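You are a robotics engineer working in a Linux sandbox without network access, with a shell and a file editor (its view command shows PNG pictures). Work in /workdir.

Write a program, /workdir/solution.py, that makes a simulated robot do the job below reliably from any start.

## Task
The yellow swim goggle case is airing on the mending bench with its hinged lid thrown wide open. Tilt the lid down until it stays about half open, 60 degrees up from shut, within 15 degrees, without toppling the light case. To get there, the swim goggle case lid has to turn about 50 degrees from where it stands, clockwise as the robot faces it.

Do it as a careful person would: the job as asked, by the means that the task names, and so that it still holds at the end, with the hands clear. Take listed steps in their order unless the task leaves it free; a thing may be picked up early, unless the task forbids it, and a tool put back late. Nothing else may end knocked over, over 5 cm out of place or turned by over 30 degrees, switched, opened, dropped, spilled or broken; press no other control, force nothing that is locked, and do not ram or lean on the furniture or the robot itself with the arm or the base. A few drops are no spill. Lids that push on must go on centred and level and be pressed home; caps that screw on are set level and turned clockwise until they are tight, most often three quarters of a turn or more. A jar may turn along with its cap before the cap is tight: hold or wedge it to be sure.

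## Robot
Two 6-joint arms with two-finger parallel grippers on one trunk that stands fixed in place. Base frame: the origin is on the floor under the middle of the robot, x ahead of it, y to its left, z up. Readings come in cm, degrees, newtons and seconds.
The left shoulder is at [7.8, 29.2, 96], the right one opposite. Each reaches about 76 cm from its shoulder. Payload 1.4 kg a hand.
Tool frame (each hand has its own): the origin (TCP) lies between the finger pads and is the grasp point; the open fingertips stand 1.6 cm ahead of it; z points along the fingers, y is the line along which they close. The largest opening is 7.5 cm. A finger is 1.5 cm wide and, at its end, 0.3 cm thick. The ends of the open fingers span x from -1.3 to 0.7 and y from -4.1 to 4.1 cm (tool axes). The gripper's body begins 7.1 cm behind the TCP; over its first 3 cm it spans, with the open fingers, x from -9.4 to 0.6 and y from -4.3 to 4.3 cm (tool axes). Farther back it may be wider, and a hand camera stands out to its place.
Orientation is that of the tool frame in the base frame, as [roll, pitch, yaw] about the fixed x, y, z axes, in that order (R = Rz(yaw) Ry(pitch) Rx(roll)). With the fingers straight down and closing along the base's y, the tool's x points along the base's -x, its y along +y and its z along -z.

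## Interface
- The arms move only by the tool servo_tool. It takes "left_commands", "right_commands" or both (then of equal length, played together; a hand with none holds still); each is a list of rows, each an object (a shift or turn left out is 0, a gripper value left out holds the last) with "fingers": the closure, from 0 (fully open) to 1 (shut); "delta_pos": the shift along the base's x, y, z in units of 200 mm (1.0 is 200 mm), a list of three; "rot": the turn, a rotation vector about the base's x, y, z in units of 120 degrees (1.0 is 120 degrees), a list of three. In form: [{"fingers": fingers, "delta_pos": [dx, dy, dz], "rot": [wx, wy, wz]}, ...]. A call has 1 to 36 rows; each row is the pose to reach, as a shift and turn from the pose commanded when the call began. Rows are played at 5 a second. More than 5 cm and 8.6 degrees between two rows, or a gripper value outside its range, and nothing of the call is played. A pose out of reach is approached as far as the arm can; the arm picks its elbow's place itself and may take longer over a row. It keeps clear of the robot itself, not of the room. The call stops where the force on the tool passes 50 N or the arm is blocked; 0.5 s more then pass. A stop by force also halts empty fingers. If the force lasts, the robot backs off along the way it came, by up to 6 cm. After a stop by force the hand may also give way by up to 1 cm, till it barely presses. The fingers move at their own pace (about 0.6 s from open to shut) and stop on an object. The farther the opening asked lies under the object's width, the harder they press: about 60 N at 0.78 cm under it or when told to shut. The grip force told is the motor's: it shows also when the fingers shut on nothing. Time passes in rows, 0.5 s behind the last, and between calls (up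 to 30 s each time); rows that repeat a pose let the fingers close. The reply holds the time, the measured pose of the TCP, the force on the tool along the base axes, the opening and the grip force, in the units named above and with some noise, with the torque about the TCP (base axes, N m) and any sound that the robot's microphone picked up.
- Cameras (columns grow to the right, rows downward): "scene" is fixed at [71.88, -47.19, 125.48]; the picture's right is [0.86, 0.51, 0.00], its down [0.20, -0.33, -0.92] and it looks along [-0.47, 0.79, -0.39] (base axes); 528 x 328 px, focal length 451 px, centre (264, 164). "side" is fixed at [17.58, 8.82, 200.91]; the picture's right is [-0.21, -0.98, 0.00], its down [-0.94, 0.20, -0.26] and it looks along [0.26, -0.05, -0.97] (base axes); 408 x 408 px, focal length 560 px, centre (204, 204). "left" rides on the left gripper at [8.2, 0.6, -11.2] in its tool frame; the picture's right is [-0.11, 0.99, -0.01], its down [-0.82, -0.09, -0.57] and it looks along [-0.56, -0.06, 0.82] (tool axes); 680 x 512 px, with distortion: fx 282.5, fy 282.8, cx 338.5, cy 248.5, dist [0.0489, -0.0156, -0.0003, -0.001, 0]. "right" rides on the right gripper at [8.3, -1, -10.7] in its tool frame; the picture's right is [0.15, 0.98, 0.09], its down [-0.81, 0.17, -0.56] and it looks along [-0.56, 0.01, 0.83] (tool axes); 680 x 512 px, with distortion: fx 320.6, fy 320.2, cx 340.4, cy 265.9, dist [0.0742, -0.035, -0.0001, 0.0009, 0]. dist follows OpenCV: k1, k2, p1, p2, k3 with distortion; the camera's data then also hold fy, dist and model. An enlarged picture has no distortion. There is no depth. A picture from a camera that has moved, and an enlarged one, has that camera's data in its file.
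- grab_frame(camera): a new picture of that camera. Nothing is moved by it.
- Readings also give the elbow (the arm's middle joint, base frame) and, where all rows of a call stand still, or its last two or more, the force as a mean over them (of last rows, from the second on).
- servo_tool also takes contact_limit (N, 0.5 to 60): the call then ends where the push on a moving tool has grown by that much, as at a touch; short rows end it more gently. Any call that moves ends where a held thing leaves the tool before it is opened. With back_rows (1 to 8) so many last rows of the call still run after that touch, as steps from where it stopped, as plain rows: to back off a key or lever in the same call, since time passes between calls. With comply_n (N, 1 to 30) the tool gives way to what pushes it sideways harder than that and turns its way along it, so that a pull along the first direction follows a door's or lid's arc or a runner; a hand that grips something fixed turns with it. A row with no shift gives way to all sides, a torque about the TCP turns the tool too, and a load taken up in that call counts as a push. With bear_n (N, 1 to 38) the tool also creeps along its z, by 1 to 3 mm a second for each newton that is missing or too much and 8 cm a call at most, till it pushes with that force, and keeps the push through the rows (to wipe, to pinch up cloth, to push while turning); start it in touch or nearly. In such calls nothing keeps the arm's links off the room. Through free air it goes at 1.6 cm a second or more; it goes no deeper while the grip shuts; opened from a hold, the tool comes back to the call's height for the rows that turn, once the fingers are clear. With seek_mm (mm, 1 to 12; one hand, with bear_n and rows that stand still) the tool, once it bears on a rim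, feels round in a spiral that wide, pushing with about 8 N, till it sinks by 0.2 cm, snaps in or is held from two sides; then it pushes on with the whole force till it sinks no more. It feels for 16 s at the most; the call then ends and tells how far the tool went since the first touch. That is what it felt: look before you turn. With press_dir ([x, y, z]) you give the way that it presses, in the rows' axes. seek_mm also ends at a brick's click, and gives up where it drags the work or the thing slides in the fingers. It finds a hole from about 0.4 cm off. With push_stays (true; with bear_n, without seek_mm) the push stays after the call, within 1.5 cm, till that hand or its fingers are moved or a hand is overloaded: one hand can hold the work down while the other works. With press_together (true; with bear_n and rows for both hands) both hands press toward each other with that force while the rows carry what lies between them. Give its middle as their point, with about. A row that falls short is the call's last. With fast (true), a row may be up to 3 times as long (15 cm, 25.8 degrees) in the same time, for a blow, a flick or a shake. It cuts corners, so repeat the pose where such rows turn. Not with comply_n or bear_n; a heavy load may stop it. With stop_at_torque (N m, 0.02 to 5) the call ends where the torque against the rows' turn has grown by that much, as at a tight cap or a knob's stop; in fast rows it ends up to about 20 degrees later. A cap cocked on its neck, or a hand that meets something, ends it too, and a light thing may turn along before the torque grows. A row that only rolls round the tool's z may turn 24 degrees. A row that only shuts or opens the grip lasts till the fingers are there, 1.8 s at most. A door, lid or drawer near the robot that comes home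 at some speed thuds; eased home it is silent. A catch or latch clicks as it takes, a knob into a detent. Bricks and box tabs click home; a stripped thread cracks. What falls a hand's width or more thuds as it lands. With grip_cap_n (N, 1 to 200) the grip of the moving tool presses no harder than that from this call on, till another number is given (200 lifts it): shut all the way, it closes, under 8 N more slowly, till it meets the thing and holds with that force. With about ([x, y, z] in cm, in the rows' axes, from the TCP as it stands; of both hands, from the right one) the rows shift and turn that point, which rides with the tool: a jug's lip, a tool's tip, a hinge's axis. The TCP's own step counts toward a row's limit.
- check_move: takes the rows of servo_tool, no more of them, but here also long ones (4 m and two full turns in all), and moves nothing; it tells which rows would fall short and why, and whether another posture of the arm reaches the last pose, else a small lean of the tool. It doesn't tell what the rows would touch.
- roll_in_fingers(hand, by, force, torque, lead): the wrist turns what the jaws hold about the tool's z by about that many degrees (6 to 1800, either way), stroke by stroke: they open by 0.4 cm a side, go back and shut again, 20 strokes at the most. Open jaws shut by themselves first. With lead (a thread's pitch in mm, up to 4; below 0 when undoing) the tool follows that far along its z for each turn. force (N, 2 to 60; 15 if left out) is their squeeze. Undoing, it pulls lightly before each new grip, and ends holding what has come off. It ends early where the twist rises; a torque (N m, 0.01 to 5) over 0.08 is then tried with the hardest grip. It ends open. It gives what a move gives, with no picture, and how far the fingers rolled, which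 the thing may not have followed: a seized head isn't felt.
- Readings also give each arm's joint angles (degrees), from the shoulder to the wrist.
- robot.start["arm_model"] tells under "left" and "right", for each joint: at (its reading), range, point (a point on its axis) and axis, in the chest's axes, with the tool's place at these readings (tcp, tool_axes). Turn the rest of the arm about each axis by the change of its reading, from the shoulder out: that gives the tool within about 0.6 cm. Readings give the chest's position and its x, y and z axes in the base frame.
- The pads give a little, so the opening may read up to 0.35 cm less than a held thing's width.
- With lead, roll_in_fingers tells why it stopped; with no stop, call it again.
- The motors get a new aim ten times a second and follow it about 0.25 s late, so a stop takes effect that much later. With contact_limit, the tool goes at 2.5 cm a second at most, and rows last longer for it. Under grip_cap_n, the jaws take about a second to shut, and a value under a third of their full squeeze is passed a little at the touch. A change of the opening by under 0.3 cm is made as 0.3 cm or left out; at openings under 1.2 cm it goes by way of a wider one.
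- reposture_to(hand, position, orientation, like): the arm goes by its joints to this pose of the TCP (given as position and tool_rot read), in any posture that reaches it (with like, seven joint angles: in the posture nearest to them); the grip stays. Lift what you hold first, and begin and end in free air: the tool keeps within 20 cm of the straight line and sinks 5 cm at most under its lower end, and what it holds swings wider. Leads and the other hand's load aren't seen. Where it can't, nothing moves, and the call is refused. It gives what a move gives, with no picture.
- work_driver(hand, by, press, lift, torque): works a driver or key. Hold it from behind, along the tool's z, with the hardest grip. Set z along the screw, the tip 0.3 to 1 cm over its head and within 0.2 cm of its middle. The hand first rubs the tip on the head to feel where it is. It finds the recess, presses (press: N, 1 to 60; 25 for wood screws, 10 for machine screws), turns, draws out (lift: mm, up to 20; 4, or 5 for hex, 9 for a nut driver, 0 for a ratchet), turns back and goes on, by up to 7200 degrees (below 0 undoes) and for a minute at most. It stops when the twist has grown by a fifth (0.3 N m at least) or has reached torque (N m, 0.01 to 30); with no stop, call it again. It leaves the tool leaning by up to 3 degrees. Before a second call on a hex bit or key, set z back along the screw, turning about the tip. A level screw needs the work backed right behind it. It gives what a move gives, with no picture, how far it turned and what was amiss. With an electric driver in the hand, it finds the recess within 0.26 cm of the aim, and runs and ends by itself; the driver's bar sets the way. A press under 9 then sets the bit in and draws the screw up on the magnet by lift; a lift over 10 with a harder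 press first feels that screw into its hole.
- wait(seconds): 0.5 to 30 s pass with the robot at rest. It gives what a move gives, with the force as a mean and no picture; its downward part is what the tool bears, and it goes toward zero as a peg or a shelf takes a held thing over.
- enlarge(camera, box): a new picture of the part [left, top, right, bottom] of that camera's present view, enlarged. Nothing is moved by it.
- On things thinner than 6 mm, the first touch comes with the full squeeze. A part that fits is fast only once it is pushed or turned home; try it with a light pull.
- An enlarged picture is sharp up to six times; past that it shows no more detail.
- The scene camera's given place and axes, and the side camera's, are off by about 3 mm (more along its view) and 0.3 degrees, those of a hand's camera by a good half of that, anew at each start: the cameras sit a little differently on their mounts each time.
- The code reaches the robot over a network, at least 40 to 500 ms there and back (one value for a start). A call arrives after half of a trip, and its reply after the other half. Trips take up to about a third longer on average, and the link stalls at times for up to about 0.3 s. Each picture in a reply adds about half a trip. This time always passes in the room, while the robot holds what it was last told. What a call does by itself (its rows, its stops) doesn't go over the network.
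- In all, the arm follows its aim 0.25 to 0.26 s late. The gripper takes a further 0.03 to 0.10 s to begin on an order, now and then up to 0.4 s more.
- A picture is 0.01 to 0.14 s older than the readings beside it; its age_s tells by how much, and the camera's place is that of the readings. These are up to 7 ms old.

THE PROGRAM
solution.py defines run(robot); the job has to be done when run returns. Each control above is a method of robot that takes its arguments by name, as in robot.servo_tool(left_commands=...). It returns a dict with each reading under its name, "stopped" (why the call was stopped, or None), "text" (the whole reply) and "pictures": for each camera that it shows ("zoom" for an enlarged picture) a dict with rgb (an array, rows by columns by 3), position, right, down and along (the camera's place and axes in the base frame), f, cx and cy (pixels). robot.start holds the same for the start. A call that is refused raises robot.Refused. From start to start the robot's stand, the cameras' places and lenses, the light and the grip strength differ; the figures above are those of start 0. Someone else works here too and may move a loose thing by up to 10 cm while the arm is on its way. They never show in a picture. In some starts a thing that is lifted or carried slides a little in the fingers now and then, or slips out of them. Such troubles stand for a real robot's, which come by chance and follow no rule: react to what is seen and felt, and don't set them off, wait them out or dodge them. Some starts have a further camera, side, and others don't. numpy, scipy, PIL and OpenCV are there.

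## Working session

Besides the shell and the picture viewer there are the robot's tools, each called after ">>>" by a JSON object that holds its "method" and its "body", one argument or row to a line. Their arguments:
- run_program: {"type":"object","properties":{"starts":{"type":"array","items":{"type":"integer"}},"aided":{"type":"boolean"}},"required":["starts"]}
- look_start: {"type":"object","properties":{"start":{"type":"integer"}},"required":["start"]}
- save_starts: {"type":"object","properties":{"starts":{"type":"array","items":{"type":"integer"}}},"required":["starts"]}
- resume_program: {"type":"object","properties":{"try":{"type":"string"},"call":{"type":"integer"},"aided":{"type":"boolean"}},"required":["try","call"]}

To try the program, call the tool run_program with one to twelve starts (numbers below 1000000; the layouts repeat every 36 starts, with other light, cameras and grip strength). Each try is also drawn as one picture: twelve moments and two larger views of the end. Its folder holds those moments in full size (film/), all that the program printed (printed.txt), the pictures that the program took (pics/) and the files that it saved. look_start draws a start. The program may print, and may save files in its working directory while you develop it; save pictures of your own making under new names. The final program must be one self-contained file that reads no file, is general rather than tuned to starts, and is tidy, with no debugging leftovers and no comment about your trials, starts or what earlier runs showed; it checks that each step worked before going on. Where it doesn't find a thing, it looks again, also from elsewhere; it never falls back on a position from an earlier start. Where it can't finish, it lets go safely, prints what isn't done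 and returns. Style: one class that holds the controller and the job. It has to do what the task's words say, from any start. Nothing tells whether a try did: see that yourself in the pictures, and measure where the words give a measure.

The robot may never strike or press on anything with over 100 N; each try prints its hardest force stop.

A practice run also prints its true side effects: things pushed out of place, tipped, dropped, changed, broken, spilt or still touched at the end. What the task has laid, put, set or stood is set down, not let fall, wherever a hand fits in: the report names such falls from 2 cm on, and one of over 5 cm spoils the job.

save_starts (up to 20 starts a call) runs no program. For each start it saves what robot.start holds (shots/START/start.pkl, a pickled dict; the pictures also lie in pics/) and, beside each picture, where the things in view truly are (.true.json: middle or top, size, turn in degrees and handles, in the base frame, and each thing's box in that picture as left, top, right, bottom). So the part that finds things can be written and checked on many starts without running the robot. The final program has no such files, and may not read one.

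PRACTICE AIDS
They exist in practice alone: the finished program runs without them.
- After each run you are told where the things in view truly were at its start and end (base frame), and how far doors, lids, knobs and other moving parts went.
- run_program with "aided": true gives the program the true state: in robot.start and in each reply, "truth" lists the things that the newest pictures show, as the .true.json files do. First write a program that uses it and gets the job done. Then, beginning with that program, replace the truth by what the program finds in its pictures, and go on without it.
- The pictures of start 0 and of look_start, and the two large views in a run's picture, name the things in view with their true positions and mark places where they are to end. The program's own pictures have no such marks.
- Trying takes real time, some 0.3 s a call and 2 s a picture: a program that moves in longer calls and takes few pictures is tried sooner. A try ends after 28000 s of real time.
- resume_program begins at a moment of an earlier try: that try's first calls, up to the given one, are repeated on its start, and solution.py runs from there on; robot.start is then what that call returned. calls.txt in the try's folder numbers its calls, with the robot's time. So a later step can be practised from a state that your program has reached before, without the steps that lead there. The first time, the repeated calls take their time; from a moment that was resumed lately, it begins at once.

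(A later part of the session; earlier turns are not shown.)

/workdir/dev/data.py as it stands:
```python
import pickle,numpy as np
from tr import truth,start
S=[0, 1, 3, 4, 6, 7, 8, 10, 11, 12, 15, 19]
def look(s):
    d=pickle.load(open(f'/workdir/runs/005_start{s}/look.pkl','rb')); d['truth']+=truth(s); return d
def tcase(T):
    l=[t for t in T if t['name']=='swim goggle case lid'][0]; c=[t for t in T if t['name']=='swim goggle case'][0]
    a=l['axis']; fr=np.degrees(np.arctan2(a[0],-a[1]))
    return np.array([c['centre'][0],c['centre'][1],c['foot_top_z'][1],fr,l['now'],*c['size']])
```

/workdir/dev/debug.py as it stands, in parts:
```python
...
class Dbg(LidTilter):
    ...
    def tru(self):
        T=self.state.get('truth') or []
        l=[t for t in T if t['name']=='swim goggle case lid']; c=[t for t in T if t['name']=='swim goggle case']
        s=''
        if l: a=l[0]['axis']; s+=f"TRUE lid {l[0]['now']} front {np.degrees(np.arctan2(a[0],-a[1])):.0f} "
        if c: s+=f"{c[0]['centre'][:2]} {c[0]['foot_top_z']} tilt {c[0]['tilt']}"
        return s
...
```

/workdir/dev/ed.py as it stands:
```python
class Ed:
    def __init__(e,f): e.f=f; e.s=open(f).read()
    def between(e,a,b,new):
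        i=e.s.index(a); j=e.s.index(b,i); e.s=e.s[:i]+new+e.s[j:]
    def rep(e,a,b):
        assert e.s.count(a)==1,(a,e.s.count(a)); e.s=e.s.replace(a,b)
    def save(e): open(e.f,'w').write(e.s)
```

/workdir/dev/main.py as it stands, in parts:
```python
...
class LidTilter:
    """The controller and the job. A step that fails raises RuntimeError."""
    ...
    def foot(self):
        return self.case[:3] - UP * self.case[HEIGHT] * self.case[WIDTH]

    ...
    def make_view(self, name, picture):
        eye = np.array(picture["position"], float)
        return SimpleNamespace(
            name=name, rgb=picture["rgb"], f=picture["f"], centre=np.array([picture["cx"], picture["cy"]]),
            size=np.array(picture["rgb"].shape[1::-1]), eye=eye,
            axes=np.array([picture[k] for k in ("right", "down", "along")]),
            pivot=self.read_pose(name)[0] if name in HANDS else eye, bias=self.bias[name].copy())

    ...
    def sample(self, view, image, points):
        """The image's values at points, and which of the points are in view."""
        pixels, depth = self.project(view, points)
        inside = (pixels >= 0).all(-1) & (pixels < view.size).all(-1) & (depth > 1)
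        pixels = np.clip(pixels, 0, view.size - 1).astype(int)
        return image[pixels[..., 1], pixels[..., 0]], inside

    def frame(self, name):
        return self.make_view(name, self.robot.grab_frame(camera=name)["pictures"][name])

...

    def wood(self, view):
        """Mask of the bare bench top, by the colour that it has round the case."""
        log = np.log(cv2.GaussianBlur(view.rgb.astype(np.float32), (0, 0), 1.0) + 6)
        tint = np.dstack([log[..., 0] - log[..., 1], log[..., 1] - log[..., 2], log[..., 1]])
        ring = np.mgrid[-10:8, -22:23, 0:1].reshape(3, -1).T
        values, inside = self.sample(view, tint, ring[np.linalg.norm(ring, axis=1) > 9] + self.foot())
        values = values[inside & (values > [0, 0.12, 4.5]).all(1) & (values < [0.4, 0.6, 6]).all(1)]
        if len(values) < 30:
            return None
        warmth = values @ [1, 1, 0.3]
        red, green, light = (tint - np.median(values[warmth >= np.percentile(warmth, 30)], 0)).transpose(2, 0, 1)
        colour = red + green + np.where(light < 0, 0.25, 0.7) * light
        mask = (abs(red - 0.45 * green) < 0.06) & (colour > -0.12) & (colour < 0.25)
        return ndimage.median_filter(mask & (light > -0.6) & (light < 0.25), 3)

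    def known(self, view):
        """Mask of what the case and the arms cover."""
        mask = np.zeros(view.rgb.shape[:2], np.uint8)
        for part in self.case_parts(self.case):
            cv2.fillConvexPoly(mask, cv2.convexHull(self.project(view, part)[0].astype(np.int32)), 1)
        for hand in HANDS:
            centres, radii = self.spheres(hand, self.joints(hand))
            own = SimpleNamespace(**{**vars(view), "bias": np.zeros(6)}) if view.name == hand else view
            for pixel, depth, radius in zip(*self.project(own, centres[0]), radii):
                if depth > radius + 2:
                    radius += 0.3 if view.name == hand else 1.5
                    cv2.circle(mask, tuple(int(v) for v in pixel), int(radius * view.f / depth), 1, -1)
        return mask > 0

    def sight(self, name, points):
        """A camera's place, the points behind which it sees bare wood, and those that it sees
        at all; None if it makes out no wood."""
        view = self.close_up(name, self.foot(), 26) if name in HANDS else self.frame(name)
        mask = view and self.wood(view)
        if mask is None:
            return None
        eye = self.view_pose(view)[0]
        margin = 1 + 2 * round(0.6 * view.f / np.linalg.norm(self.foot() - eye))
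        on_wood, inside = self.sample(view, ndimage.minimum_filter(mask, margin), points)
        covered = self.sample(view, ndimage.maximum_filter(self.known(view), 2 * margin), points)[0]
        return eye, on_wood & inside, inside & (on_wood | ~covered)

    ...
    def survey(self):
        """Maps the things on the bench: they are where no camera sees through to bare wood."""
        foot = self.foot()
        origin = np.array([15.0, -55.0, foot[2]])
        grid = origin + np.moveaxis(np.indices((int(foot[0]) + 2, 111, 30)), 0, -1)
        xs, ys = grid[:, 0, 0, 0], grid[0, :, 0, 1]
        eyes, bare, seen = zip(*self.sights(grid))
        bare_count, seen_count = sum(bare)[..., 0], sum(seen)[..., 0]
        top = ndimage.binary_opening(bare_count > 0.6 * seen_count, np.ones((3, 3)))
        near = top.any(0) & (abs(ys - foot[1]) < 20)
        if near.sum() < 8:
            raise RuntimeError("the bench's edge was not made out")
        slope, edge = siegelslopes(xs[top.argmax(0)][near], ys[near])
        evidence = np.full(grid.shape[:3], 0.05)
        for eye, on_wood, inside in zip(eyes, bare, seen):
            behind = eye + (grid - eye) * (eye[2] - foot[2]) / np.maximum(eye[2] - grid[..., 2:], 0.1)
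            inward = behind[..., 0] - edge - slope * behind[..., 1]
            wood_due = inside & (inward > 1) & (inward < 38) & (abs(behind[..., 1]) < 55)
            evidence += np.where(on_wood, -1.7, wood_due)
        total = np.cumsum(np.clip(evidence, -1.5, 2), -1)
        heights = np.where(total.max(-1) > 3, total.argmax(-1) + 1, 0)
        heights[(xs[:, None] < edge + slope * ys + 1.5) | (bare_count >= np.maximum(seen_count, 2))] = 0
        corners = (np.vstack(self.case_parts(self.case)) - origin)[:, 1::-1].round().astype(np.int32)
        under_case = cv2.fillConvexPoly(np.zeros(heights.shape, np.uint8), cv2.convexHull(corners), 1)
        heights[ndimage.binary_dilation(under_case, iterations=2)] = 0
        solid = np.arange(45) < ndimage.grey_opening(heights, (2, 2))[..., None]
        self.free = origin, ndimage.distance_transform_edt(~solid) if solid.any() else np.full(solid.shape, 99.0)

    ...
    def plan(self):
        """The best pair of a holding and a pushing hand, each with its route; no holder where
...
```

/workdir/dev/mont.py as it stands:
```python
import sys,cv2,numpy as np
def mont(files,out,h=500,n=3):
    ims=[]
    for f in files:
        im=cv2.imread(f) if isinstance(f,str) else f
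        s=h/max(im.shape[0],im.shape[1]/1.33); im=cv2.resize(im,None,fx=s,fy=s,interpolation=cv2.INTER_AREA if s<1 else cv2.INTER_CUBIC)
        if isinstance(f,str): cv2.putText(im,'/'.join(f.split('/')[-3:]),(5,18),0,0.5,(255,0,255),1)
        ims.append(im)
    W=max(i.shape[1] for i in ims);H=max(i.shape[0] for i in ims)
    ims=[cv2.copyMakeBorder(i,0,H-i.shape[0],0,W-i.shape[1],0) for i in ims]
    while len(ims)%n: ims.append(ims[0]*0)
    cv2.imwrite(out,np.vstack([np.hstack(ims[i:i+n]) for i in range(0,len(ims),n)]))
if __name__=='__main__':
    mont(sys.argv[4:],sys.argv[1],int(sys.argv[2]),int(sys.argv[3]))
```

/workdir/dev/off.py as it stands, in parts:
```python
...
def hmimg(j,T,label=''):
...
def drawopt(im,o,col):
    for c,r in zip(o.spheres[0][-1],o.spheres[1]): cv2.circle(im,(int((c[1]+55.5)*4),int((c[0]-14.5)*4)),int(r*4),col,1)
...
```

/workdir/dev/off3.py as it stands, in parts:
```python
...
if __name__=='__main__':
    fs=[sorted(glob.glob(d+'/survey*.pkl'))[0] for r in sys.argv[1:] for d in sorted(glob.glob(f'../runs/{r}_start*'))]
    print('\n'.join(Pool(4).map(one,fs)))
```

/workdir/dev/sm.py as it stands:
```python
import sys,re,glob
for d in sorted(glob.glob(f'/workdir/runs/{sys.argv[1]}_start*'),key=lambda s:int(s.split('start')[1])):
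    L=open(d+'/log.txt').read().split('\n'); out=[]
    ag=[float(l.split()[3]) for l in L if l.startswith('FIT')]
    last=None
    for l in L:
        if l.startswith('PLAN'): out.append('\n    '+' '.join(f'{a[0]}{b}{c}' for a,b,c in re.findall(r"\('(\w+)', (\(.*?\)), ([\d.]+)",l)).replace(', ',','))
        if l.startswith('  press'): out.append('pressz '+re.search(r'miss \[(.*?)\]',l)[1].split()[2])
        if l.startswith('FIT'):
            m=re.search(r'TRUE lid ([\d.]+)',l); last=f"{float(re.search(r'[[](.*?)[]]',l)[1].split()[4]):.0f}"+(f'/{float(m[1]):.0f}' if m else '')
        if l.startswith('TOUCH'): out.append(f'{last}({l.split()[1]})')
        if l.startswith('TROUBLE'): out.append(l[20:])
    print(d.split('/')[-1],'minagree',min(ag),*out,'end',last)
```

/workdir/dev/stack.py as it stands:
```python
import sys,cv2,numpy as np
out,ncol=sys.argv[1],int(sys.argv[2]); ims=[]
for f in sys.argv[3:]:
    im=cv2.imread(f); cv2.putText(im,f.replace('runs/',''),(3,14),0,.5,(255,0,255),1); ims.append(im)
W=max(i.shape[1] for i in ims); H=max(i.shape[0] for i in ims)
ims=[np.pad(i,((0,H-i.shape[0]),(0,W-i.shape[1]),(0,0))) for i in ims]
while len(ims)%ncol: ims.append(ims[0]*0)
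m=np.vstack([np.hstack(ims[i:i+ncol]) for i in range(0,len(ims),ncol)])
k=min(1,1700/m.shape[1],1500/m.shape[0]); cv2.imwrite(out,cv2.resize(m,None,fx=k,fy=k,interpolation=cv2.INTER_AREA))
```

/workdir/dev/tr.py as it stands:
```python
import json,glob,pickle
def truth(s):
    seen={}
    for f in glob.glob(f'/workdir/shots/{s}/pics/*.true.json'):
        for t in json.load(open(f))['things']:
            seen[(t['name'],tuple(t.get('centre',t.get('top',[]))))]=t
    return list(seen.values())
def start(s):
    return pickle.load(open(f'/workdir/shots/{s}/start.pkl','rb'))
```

```bash
cd /workdir && python3 -W ignore dev/sm.py 013; cd dev; cat > sv.py <<'E'
import sys,glob,pickle,json,re
from main import *
from off import hmimg,drawopt
from mont import mont
from tr import truth
def load(d,k=0):
    """controller with the pictures of its first survey"""
    j=LidTilter.__new__(LidTilter); vars(j).update(pickle.load(open(sorted(glob.glob(d+'/survey*.pkl'))[k],'rb')))
    fs=sorted(f for f in glob.glob(d+'/pics/*.png') if '/000_' not in f)
    i=[n for n,f in enumerate(fs) if f.endswith('scene.png')][1]
    j.pics={}
    for name,f in zip(j.cameras,fs[i:]):
        p=json.load(open(f[:-3]+'json')); p['rgb']=cv2.imread(f)[...,::-1].copy(); j.pics[name]=p
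    j.frame=lambda name:j.make_view(name,j.pics[name]); j.close_up=lambda name,*a:j.frame(name)
    return j
if __name__=='__main__':
    ims=[]
    for d in sys.argv[1:]:
        j=load('../runs/'+d); s=int(d.split('start')[1]); j.survey()
        for n in j.cameras:
            v=j.frame(n); m=j.wood(v); im=v.rgb[...,::-1].copy()
            if m is not None: im[m]=im[m]*.55+np.array([0,110,0])
            ims.append(im)
        ims.append(hmimg(j,truth(s%36)+j.state.get('truth',[]),d))
    mont(ims,'m.jpg',300,5)
E
python3 -W ignore sv.py 013_start37 013_start73 010_start1
```

```text
013_start0 minagree 0.71 
    r(60,20,-90)0.98 l(15,30,0,0.4)0.17 pressz 0.07 111/110(22.0) 100/100(1.5) 84/82(1.0) 73/71(1.0) 63/61(-2.0) end 62/61
013_start3 minagree 0.77 
    r(60,20,-75)0.8 l(0,30,0,0.4)0.12 pressz -0.26 111/109(20.0) 94/94(6.0) 77/76(5.0) 66/64(3.5) end 65/64
013_start5 minagree 0.74 
    r(70,20,-75)0.56 l(0,30,0,0.4)0.11 pressz -0.01 112/110(20.0) 103/101(0.5) 84/82(1.0) 70/68(0.0) 62/60(-1.0) end 61/60
013_start12 minagree 0.7 
    r(70,26,-90)0.64 l(0,30,0,0.4)0.11 pressz 0.45 110/110(24.5) 110/110(-7.5) 93/93(-9.0) 68/71(-5.5) 59/63(-4.5) end 63/63
013_start15 minagree 0.65 
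    r(80,26,-75)0.17 l(0,30,0,0.4)0.11 pressz -0.07 110/110(24.5) 90/94(9.0) 74/78(6.0) 68/70(3.0) 64/65(0.5) end 65/65
013_start19 minagree 0.66 
    r(80,26,-60)0.2 l(0,30,0,0.4)0.11 pressz -0.24 103/103(22.0) 65/64(18.5) end 64/64
013_start37 minagree 0.64 
    l(80,26,-60)0.03 r(0,30,0,0.4)0.11 pressz 1.04 ('the case has moved') 
    r(0,30,0,0.4)0.12 112/110(18.5) 99/98(2.5) 79/78(-1.0) 67/67(-1.5) 63/62(-3.5) end 63/62
013_start40 minagree 0.74 
    l(50,26,-45)4.62 r(15,30,0,0.4)0.17 pressz -0.07 110/110(22.5) 92/92(4.0) 78/77(3.0) 68/67(2.0) 63/62(0.5) end 63/62
013_start42 minagree 0.72 
    l(60,26,-60)1.46 r(0,30,0,0.4)0.11 pressz -0.23 105/105(20.5) 90/88(5.0) 75/73(3.5) 66/64(1.0) 63/61(-0.5) end 61/60
013_start44 minagree 0.71 
    r(40,20,-75)2.23 l(15,30,0,0.2)0.42 pressz -0.42 110/110(21.5) 98/98(0.5) 82/79(-0.5) 68/67(0.0) 64/62(-1.5) end 64/62
013_start73 minagree 0.71 
    l(70,26,-30)6.35 r(-45,30,0,0.4)2.69 pressz -0.12 110/110(21.5) 91/90(6.0) 76/75(3.5) 67/66(3.5) 62/61(4.0) end 62/61
013_start76 minagree 0.71 
    l(60,32,-30)5.2 r(0,30,0,0.4)0.11 pressz 0.12 110/110(20.0) 90/90(6.0) 76/76(6.0) 67/66(5.5) 62/62(3.0) end 62/62
```

View /workdir/dev/m.jpg

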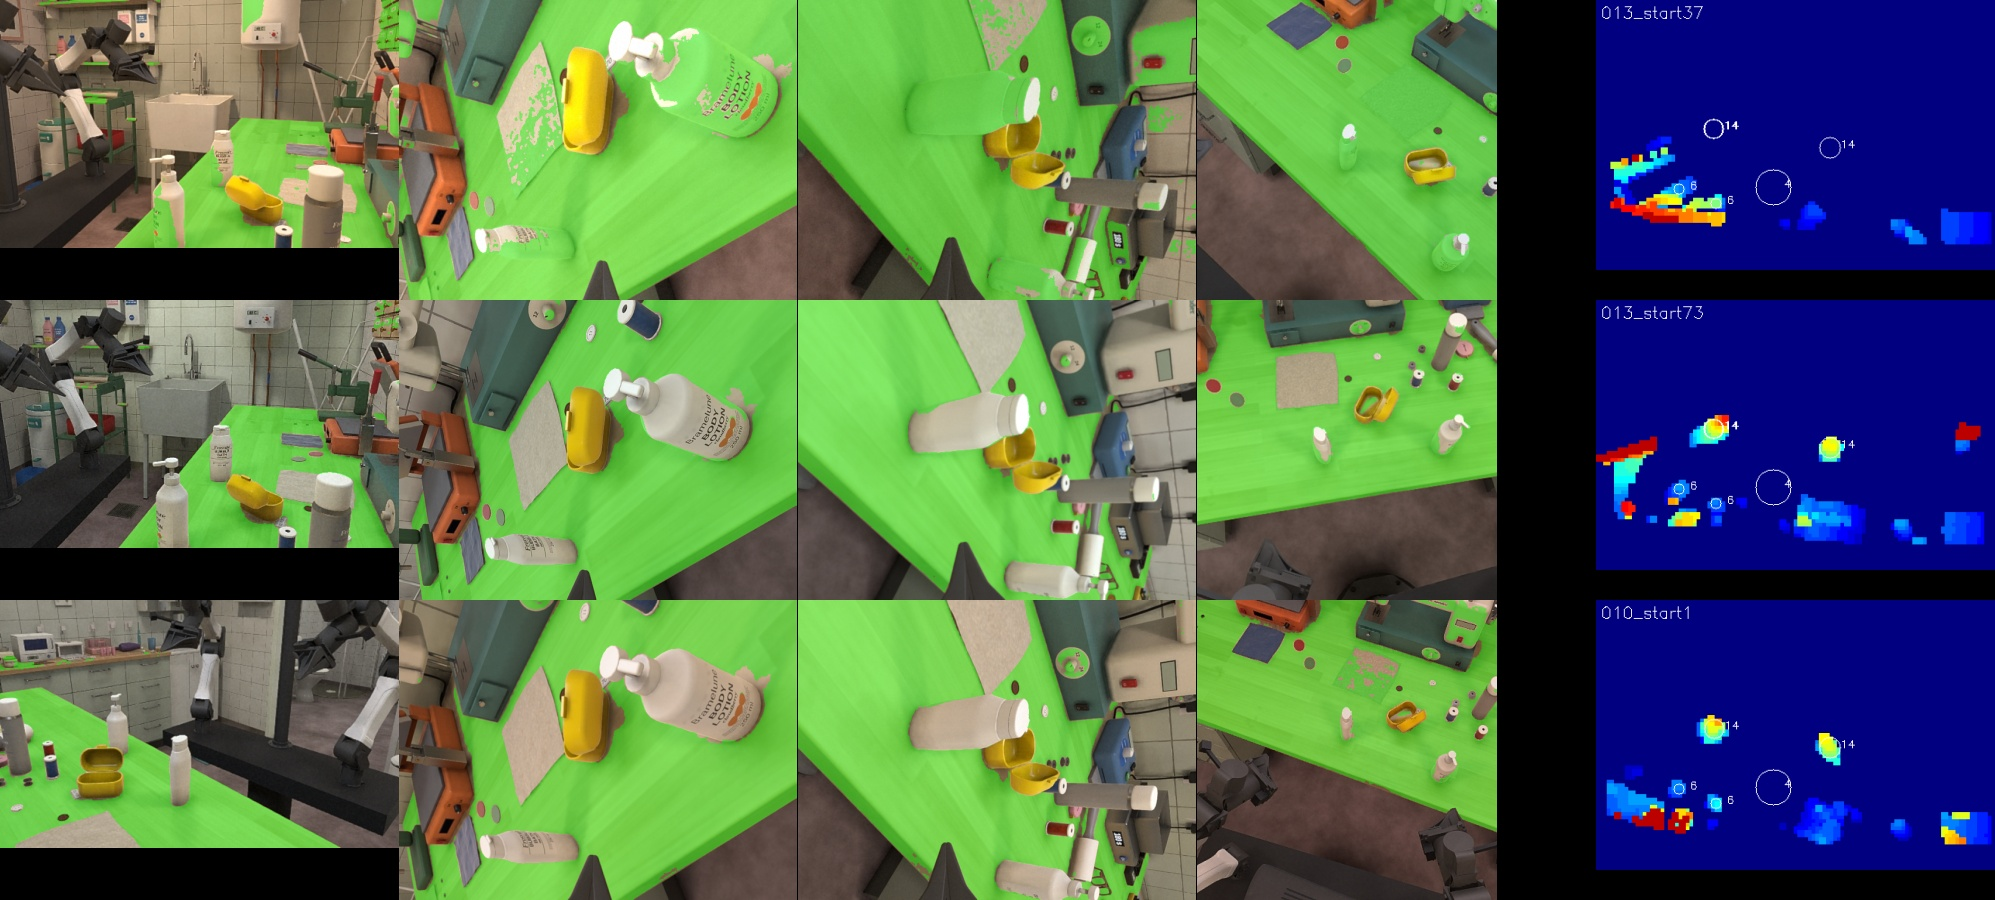

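```bash
cd /workdir/dev && cat > sv2.py <<'E'
from sv import *
def feat(j,view):
    log = np.log(cv2.GaussianBlur(view.rgb.astype(np.float32), (0, 0), 1.0) + 6)
    tint = np.dstack([log[..., 0] - log[..., 1], log[..., 1] - log[..., 2], log[..., 1]])
    ring = np.mgrid[-10:8, -22:23, 0:1].reshape(3, -1).T
    values, inside = j.sample(view, tint, ring[np.linalg.norm(ring, axis=1) > 9] + j.foot())
    values = values[inside & (values > [0, 0.12, 4.5]).all(1) & (values < [0.4, 0.6, 6]).all(1)]
    warmth = values @ [1, 1, 0.3]
    ref=np.median(values[warmth >= np.percentile(warmth, 30)], 0)
    return (tint-ref).transpose(2,0,1),ref
if __name__=='__main__':
  ims=[]
  for d in sys.argv[1:]:
    j=load('../runs/'+d)
    rows=[[],[],[]]
    for n in j.cameras:
        v=j.frame(n); (red,green,light),ref=feat(j,v); print(n,ref.round(2))
        colour = red + green + np.where(light < 0, 0.25, 0.7) * light
        rows[0].append(v.rgb[...,::-1].copy())
        rows[1].append(cv2.applyColorMap(np.clip((colour+.3)/.6*255,0,255).astype(np.uint8),cv2.COLORMAP_TURBO))
        rows[2].append(cv2.applyColorMap(np.clip((red+green+.3)/.6*255,0,255).astype(np.uint8),cv2.COLORMAP_TURBO))
    ims+=sum(rows,[])
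  mont(ims,'m.jpg',360,4)
E
python3 -W ignore sv2.py 013_start37
```

```text
scene [0.22 0.34 5.23]
right [0.14 0.25 5.35]
left [0.13 0.27 5.14]
side [0.11 0.19 5.17]
```

View /workdir/dev/m.jpg

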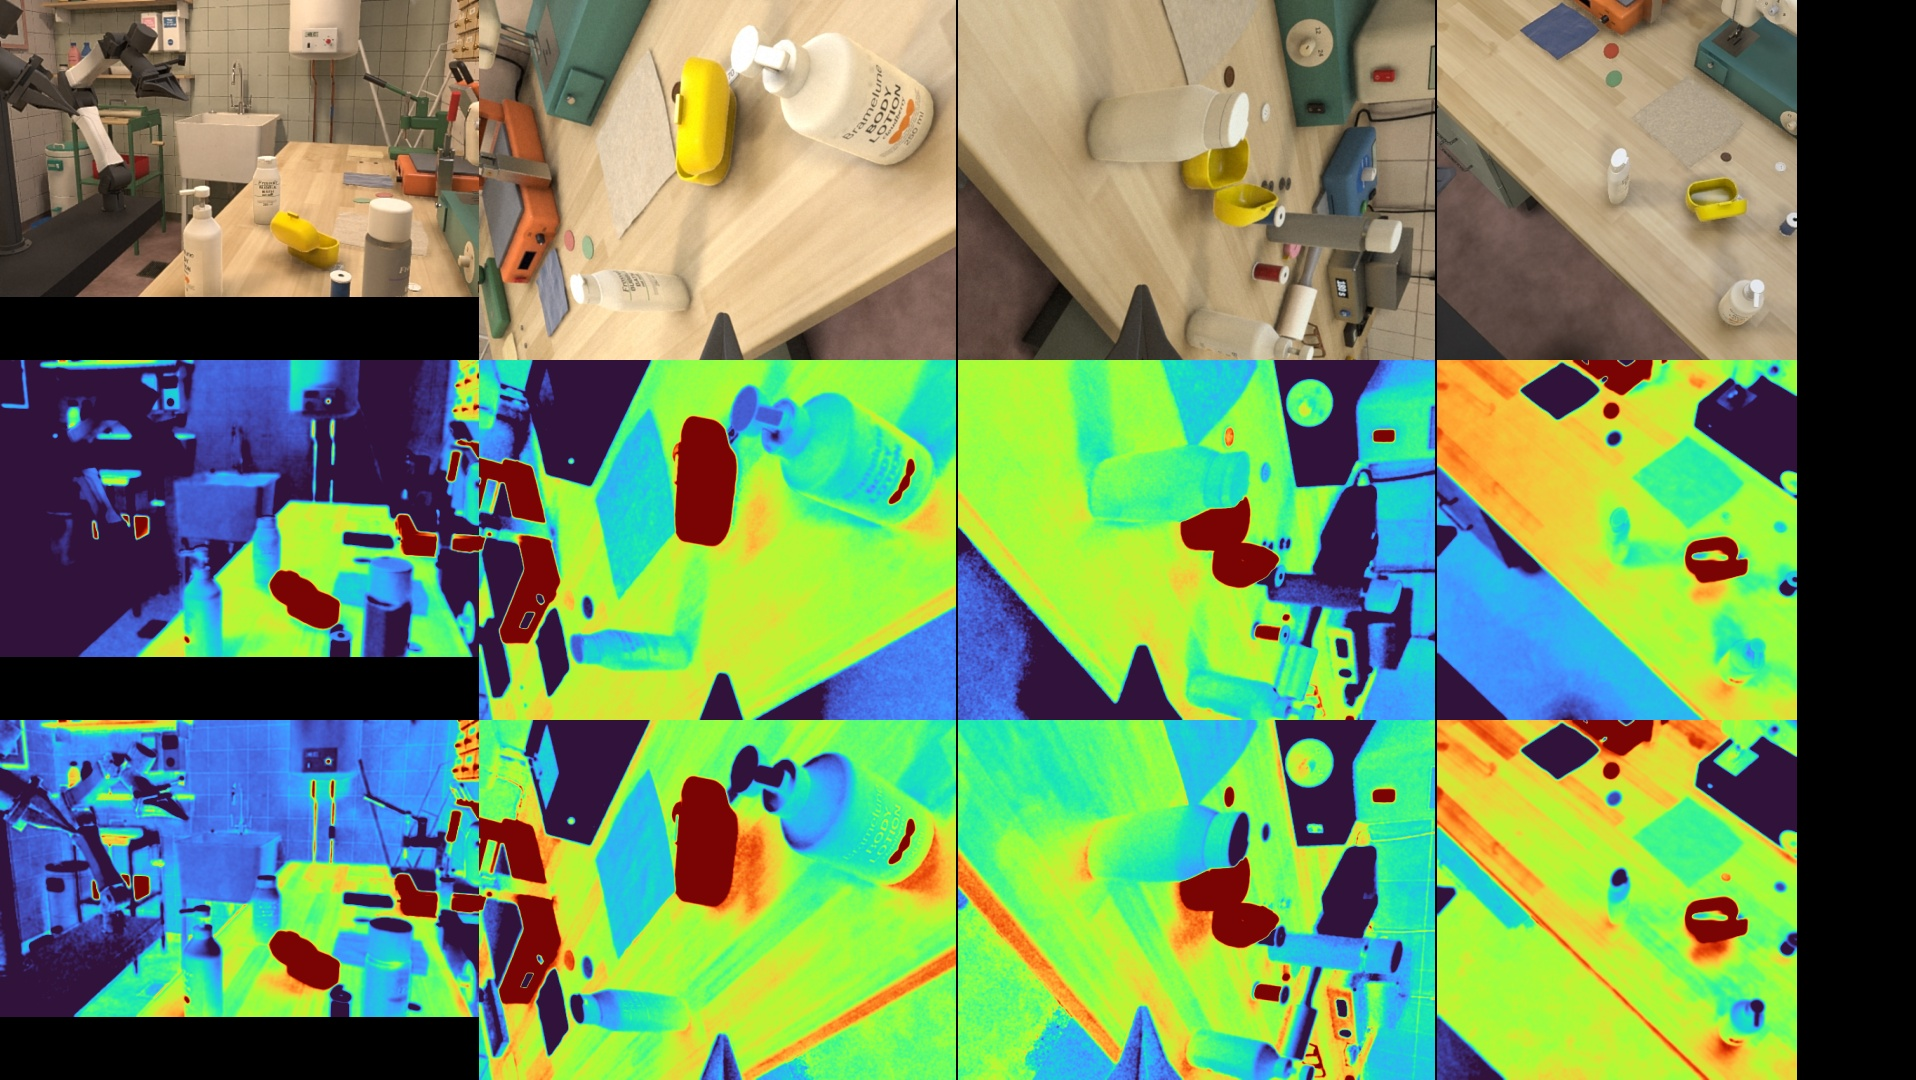

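```bash
cd /workdir/dev && cat > sv3.py <<'E'
from sv2 import *
def resid(j,v):
    (red,green,light),ref=feat(j,v)
    colour = red + green + np.where(light < 0, 0.25, 0.7) * light
    mask = (abs(red - 0.45 * green) < 0.06) & (colour > -0.12) & (colour < 0.25)& (light > -0.6) & (light < 0.25)
    spots=np.mgrid[-20:16,-40:41,0:1].reshape(3,-1).T+j.foot()
    ok,inside=j.sample(v,mask,spots); spots=spots[ok&inside]
    u,w=np.indices(mask.shape)/max(mask.shape)-.5
    B=np.dstack([u*0+1,u,w,u*u,u*w,w*w])
    A=j.sample(v,B,spots)[0]; F=np.dstack([red,green,light]); y=j.sample(v,F,spots)[0]; wt=np.ones(len(y))
    for _ in range(8):
        c=np.linalg.solve(A.T@(A*wt[:,None])+np.diag([0,1,1,1,1,1])*.3,A.T@(y*wt[:,None])); r=y-A@c
        wt=1/(1+((r@[1,1,.4]-.01)/.025)**2+(r[:,2]/.1)**2)
    return (F-B@c).transpose(2,0,1),mask
if __name__=='__main__':
  ims=[]
  for d in sys.argv[1:]:
    j=load('../runs/'+d)
    for n in j.cameras:
        v=j.frame(n); (red,green,light),mask=resid(j,v)
        colour = red + green + np.where(light < 0, 0.25, 0.4) * light
        im=cv2.applyColorMap(np.clip((colour+.15)/.3*255,0,255).astype(np.uint8),cv2.COLORMAP_TURBO); im[~mask]=v.rgb[...,::-1][~mask]
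        ims.append(im)
  mont(ims,'m.jpg',200,8)
E
python3 -W ignore sv3.py 013_start{37,73,40,76,44,0,3,5,12,15,19,42} 010_start{1,7,14,2,9,13}
```

```text
(no output)
```

View /workdir/dev/m.jpg

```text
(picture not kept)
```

```bash
cd /workdir/dev && cp main.py main_c.py && cat > sv4.py <<'E'
from sv import *
from multiprocessing import Pool
def one(d):
    j=load(d); s=int(d.split('start')[1]); j.survey(); origin,dist=j.free
    T={(t['name'],round(t['centre'][1]/3)):t for t in truth(s%36)+j.state.get('truth',[]) if 'foot_top_z' in t and t['size'][2]>6.5 and abs(t['centre'][1])<36 and t['centre'][0]<j.case[0]+10}
    out=d.split('/')[-1].replace('start','')+' '
    for t in T.values():
        r=min(t['size'][:2])/2; z0,z1=t['foot_top_z']; a=np.arange(8)*np.pi/4
        P=np.vstack([np.c_[t['centre'][0]+k*r*np.cos(a),t['centre'][1]+k*r*np.sin(a),a*0+z0+h*(z1-z0)] for k,h in((1,.4),(1,.7),(.4,1))])
        out+='%s:%.1f '%(t['name'][:6],ndimage.map_coordinates(dist,(P-origin).T,order=1,mode='nearest').max())
    im=hmimg(j,list(T.values()),d.split('/')[-1])
    try:
        hold,push=j.plan(); out+='| '+' '.join('%.1f'%o.cost if o else 'NONE' for o in (hold,push))
        for o,col in ((hold,(0,255,0)),(push,(255,0,255))):
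            if o: drawopt(im,o,col)
    except RuntimeError as e: out+=str(e)
    return out,im
if __name__=='__main__':
    ds=[d for r in sys.argv[1:] for d in sorted(glob.glob(f'../runs/{r}_start*'))]
    R=Pool(2).map(one,ds); print('; '.join(r[0] for r in R)); mont([r[1] for r in R],'m.jpg',220,6)
E
OMP_NUM_THREADS=1 python3 -W ignore sv4.py 009 010 013
cat > e.py <<'E'
from ed import Ed
e=Ed('main.py')
e.between('    def wood(self, view):','    def known(','''    def wood(self, view):
        """How much each pixel looks like the bare bench top, from 0 to 1. Cream plastic comes
        close to it, so the wood's colour is followed as the light changes across the picture."""
        log = np.log(cv2.GaussianBlur(view.rgb.astype(np.float32), (0, 0), 1.0) + 6)
        tint = np.dstack([log[..., 0] - log[..., 1], log[..., 1] - log[..., 2], log[..., 1]])
        spots = np.mgrid[-20:16, -40:41, 0:1].reshape(3, -1).T
        values, inside = self.sample(view, tint, spots + self.foot())
        likely = inside & (values > [0, 0.12, 4.5]).all(1) & (values < [0.4, 0.6, 6]).all(1)
        round_case = values[likely & (abs(spots + [1, 0, 0]) < [9, 23, 1]).all(1) & (np.linalg.norm(spots, axis=1) > 9)]
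        if len(round_case) < 30:
            return None
        warmth = round_case @ [1, 1, 0.3]
        u, v = np.indices(log.shape[:2]) / view.size.max() - 0.5
        terms = np.dstack([np.ones_like(u), u, v, u * u, u * v, v * v])
        rows, values = self.sample(view, terms, spots[likely] + self.foot())[0], values[likely]
        trend = np.outer(np.eye(6)[0], np.median(round_case[warmth >= np.percentile(warmth, 30)], 0))
        for _ in range(8):
            off = values - rows @ trend
            weighted = rows.T / (1 + ((off @ [1, 1, 0.4] - 0.01) / 0.04) ** 2 + (off[:, 2] / 0.15) ** 2) ** 2
            trend = np.linalg.solve(weighted @ rows + np.diag([0] + [0.3] * 5), weighted @ values)
        red, green, light = (tint - terms @ trend).transpose(2, 0, 1)
        colour = red + green + np.where(light < 0, 0.25, 0.5) * light
        sharp = cv2.morphologyEx(light, cv2.MORPH_GRADIENT, np.ones((3, 3))) > 0.08
        fits = (abs(red - 0.45 * green) < 0.06) & (colour < 0.2) & (light > -0.6) & (light < 0.25) & ~sharp
        return ndimage.median_filter(fits * np.interp(colour, [-0.12, -0.07, -0.03], [0, 0.1, 1]), 3)

''')
e.rep('''        """A camera's place, the points behind which it sees bare wood, and those that it sees
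        at all; None if it makes out no wood."""''','''        """A camera's place, how clearly it sees bare wood behind each point, and which points
        it sees at all; None if it makes out no wood."""''')
e.rep('''        mask = view and self.wood(view)
        if mask is None:''','''        wood = view and self.wood(view)
        if wood is None:''')
e.rep('ndimage.minimum_filter(mask, margin)','ndimage.minimum_filter(wood, margin)')
e.rep('return eye, on_wood & inside, inside & (on_wood | ~covered)','return eye, on_wood * inside, inside & ((on_wood > 0.5) | ~covered)')
e.rep('''        bare_count, seen_count = sum(bare)[..., 0], sum(seen)[..., 0]
        top = ndimage.binary_opening(bare_count > 0.6 * seen_count, np.ones((3, 3)))
''','''        ground, seen_count = np.array(bare)[..., 0], sum(seen)[..., 0]
        top = ndimage.binary_opening((ground > 0).sum(0) > 0.6 * seen_count, np.ones((3, 3)))
''')
e.rep('evidence += np.where(on_wood, -1.7, wood_due)','evidence += (1 - on_wood) * wood_due - 1.7 * on_wood')
e.rep('(bare_count >= np.maximum(seen_count, 2))','((ground > 0.7).sum(0) >= np.maximum(seen_count, 2))')
e.save()
E
python3 e.py; echo; OMP_NUM_THREADS=1 python3 -W ignore sv4.py 009 010 013
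```

```text
009_10 roll-o:0.3 | 1.3 0.1; 009_11 | 3.9 0.2; 009_8 fabric:0.6 vinega:0.2 dry sh:1.5 | 2.1 0.4; 010_1 body l:0.2 bubble:0.3 | 5.7 3.2; 010_13 insole:0.0 | 1.1 0.2; 010_14 | 0.3 0.1; 010_16 soften:0.0 | 0.3 0.1; 010_2 | 0.0 0.1; 010_4 white :0.0 | 6.1 0.2; 010_7 vinega:0.0 | 0.0 0.2; 010_9 shower:0.0 | 0.2 0.1; 013_0 fabric:0.0 | 1.0 0.2; 013_12 white :0.1 | 0.6 0.1; 013_15 night :0.1 bubble:0.0 | 0.2 0.1; 013_19 allerg:0.0 | 0.2 0.1; 013_3 | 0.8 0.1; 013_37 body l:16.4 bubble:20.0 | 0.0 0.1; 013_40 white :0.0 | 4.6 0.2; 013_42 pain r:0.0 toilet:0.1 | 1.5 0.1; 013_44 fabric:0.6 vinega:0.0 dry sh:0.0 | 2.2 0.4; 013_5 | 0.6 0.1; 013_73 body l:0.6 bubble:0.0 | 6.3 2.7; 013_76 white :0.0 | 5.2 0.1

009_10 roll-o:0.0 | 4.8 0.1; 009_11 | 4.6 0.2; 009_8 fabric:0.0 vinega:0.0 dry sh:0.0 | NONE 0.4; 010_1 body l:0.0 bubble:0.0 | NONE 4.4; 010_13 insole:0.0 | 1.4 0.2; 010_14 | 0.4 0.1; 010_16 soften:0.0 | 0.8 0.2; 010_2 | 0.0 0.1; 010_4 white :0.0 | NONE 0.1; 010_7 vinega:0.0 | 0.3 0.7; 010_9 shower:0.0 | 1.0 0.1; 013_0 fabric:0.0 | NONE 0.1; 013_12 white :0.1 | 2.8 0.1; 013_15 night :0.0 bubble:0.0 | 1.3 0.2; 013_19 allerg:0.0 | 0.8 3.5; 013_3 | 1.5 0.1; 013_37 body l:0.0 bubble:0.0 | NONE 3.4; 013_40 white :0.0 | NONE 0.1; 013_42 pain r:0.0 toilet:0.0 no hand gets to the lid without touching something else; 013_44 fabric:0.0 vinega:0.0 dry sh:0.0 | NONE 0.1; 013_5 | 1.2 0.2; 013_73 body l:0.0 bubble:0.0 no hand gets to the lid without touching something else; 013_76 white :0.0 | 11.2 1.3
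```

View /workdir/dev/m.jpg

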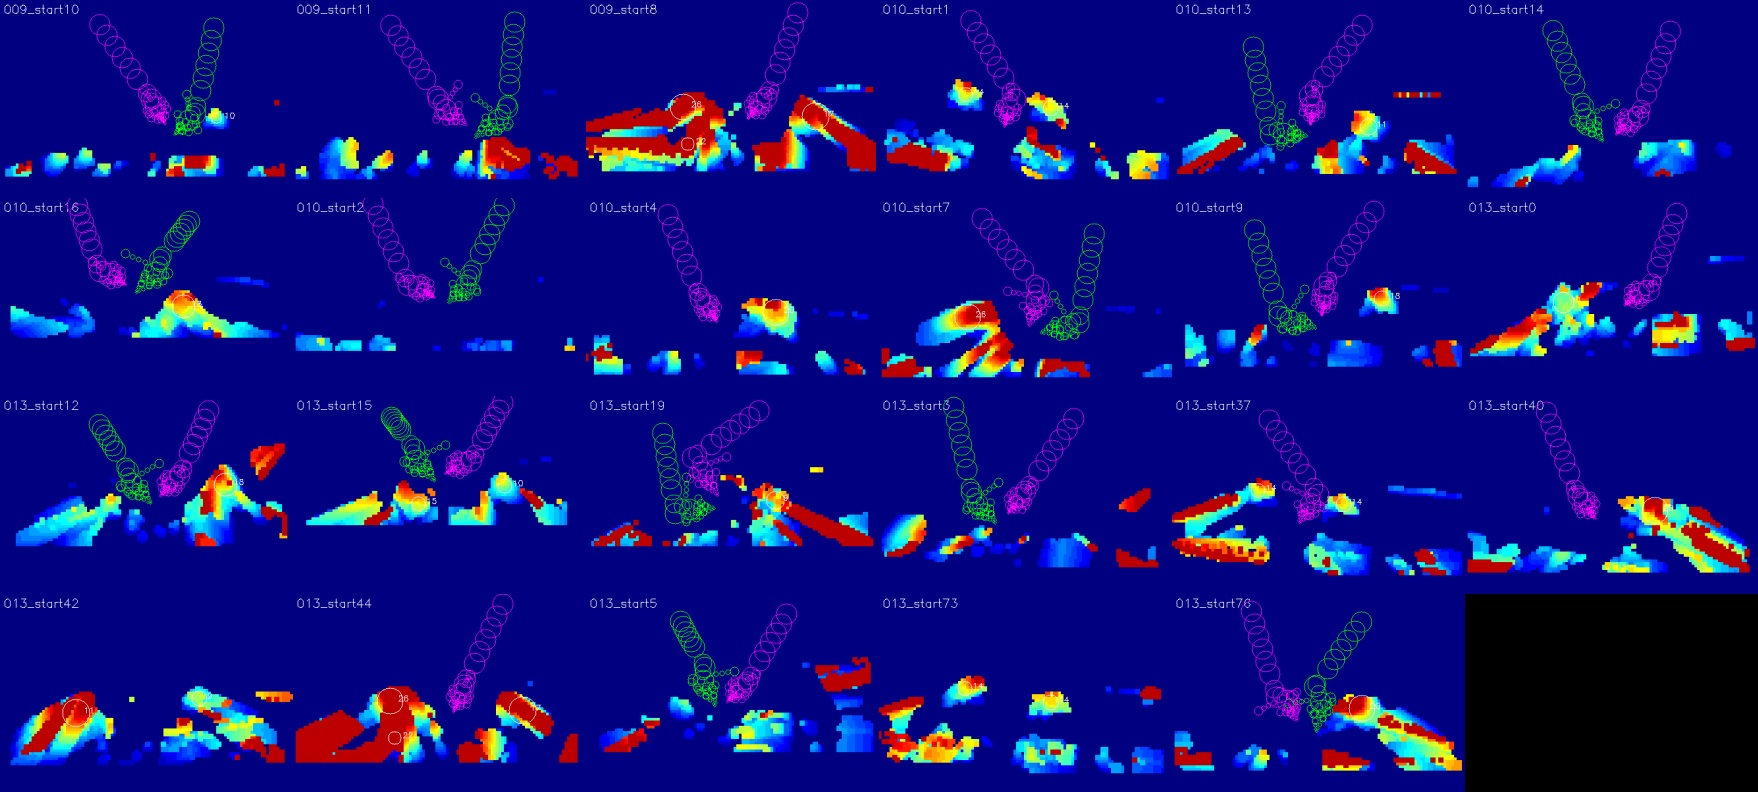

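>>> {"method": "save_starts", "body": {
  "starts": [145,181,217,253,289,325,361,397,433,469,505,541,577,613,649,685,721,757,793,37]
}}

```text
shots/145: start.pkl, pics/000_scene.true.json, pics/000_right.true.json, pics/000_left.true.json, pics/000_side.true.json
shots/181: start.pkl, pics/000_scene.true.json, pics/000_right.true.json, pics/000_left.true.json, pics/000_side.true.json
shots/217: start.pkl, pics/000_scene.true.json, pics/000_right.true.json, pics/000_left.true.json, pics/000_side.true.json
shots/253: start.pkl, pics/000_scene.true.json, pics/000_right.true.json, pics/000_left.true.json, pics/000_side.true.json
shots/289: start.pkl, pics/000_scene.true.json, pics/000_right.true.json, pics/000_left.true.json, pics/000_side.true.json
shots/325: start.pkl, pics/000_scene.true.json, pics/000_right.true.json, pics/000_left.true.json, pics/000_side.true.json
shots/361: start.pkl, pics/000_scene.true.json, pics/000_right.true.json, pics/000_left.true.json, pics/000_side.true.json
shots/397: start.pkl, pics/000_scene.true.json, pics/000_right.true.json, pics/000_left.true.json, pics/000_side.true.json
shots/433: start.pkl, pics/000_scene.true.json, pics/000_right.true.json, pics/000_left.true.json, pics/000_side.true.json
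shots/469: start.pkl, pics/000_scene.true.json, pics/000_right.true.json, pics/000_left.true.json, pics/000_side.true.json
shots/505: start.pkl, pics/000_scene.true.json, pics/000_right.true.json, pics/000_left.true.json, pics/000_side.true.json
shots/541: start.pkl, pics/000_scene.true.json, pics/000_right.true.json, pics/000_left.true.json, pics/000_side.true.json
shots/577: start.pkl, pics/000_scene.true.json, pics/000_right.true.json, pics/000_left.true.json, pics/000_side.true.json
shots/613: start.pkl, pics/000_scene.true.json, pics/000_right.true.json, pics/000_left.true.json, pics/000_side.true.json
shots/649: start.pkl, pics/000_scene.true.json, pics/000_right.true.json, pics/000_left.true.json, pics/000_side.true.json
shots/685: start.pkl, pics/000_scene.true.json, pics/000_right.true.json, pics/000_left.true.json, pics/000_side.true.json
shots/721: start.pkl, pics/000_scene.true.json, pics/000_right.true.json, pics/000_left.true.json, pics/000_side.true.json
shots/757: start.pkl, pics/000_scene.true.json, pics/000_right.true.json, pics/000_left.true.json, pics/000_side.true.json
shots/793: start.pkl, pics/000_scene.true.json, pics/000_right.true.json, pics/000_left.true.json, pics/000_side.true.json
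shots/37: start.pkl, pics/000_scene.true.json, pics/000_right.true.json, pics/000_left.true.json, pics/000_side.true.json
```

```bash
cd /workdir/dev && cat > cr.py <<'E'
import json,cv2,numpy as np
from mont import mont
ims=[]
for s in [37,109,145,181,217,253,289,325,361,397,433,469,505,541,577,613,649,685,721,757,793]:
    p=json.load(open(f'../shots/{s}/pics/000_side.json')); im=cv2.imread(f'../shots/{s}/pics/000_side.png')
    g=np.stack(np.meshgrid(np.linspace(75,45,150),np.linspace(20,-35,275),[98.],indexing='ij'),-1)[:,:,0]
    l=(g-p['position'])@np.array([p[k] for k in('right','down','along')]).T; uv=(l[...,:2]/l[...,2:]*p['f']+[p['cx'],p['cy']]).astype(np.float32)
    o=cv2.remap(im,uv,None,cv2.INTER_CUBIC); cv2.putText(o,str(s),(3,14),0,.5,(255,0,0)); ims.append(o)
mont(ims,'m.jpg',190,6)
E
python3 cr.py
```

```text
(no output)
```

View /workdir/dev/m.jpg

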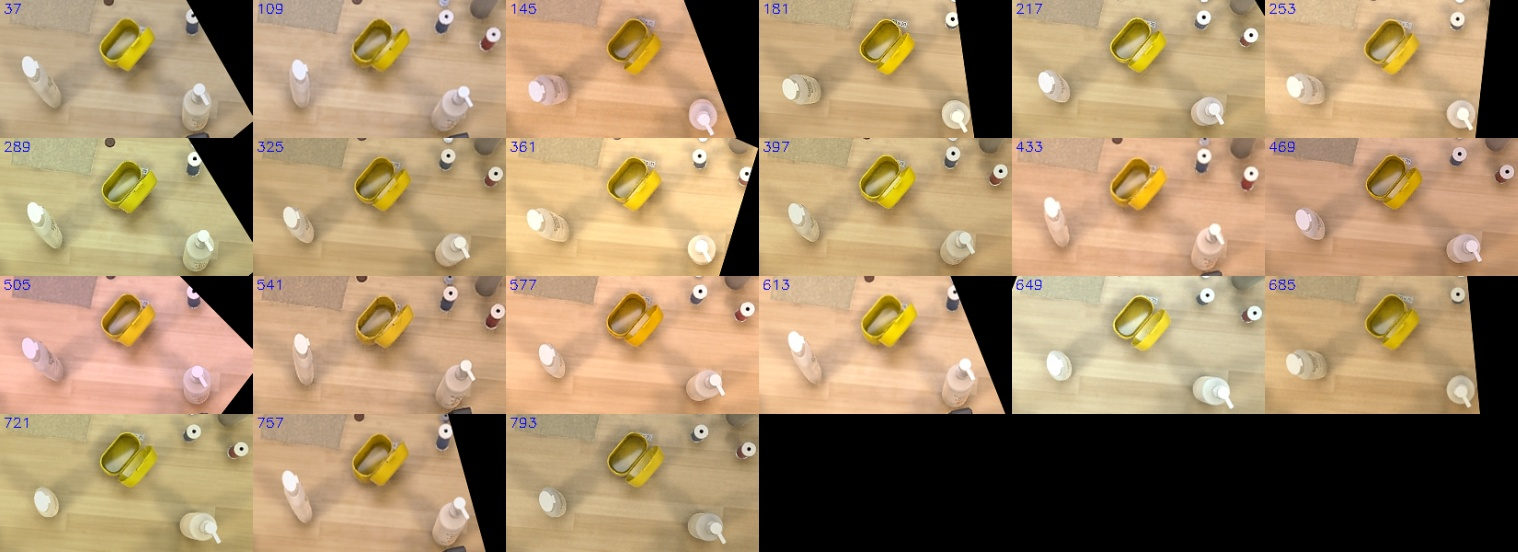

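```bash
cd /workdir/dev && grep -E "bias|FIT" ../runs/013_start19/log.txt | sed -E 's/ +/ /g; s/array//g; s/TRUE.*//' | sed -n 11,22p | cut -c1-200; python3 stack.py m.jpg 1 ../runs/013_start19/fit{07,08,09,10}.jpg
```

```text
FIT 6 True 0.76 [ 55.29 -3.5 84.39 0.43 103.4 5.18 1.78 0.75 0.5 ] {'scene': (171, 0.87), 'right': (240, 0.55), 'left': (76, 0.89), 'side': (155, 0.82)} 
 bias [([ 0.1, -0.7, -0.3, -0.2, 2.8, -0. ]), ([ 0.2, 0.5, -0.8, 3.9, 3.4, 3.1])]
FIT 7 True 0.7 [ 55.32 -3.52 84.36 0.32 104.03 5.17 1.78 0.75 0.5 ] {'scene': (176, 0.88), 'right': (187, 0.63), 'left': (216, 0.55), 'side': (181, 0.73)} 
 bias [([ 0.1, -0.7, -0.3, -0.3, 2.7, -0.2]), ([-0.2, 0.6, -0.4, 4.5, 4.7, 4.9])]
FIT 8 True 0.66 [ 55.24 -3.47 84.5 -0.05 102.73 5.17 1.78 0.75 0.5 ] {'scene': (173, 0.79), 'right': (239, 0.53), 'left': (240, 0.52), 'side': (105, 0.82)} 
 bias [([ 0. , -0.6, -0.2, -0.2, 3. , -0.4]), ([-0.1, 0.6, -1.1, 3.8, 6.6, 5.1])]
FIT 9 True 0.73 [55.16 -3.48 84.55 0.02 64.82 5.18 1.78 0.75 0.5 ] {'scene': (184, 0.91), 'right': (206, 0.65), 'left': (252, 0.58), 'side': (92, 0.83)} 
 bias [([ 0. , -0.5, -0.1, -0.3, 3.4, -0.4]), ([ 0.2, 0.6, -1.3, 3.6, 6.5, 5. ])]
FIT 10 True 0.88 [55.48 -3.7 84.5 0.09 64.47 5.19 1.77 0.77 0.53] {'scene': (246, 0.89), 'right': (233, 0.92), 'left': (246, 0.91), 'side': (277, 0.79)} 
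 bias [([-0. , 0.1, -0.3, 0.6, 1.9, -1.2]), ([ 0.3, -0.4, -1.1, 1.8, 4.4, 1.6])]
```

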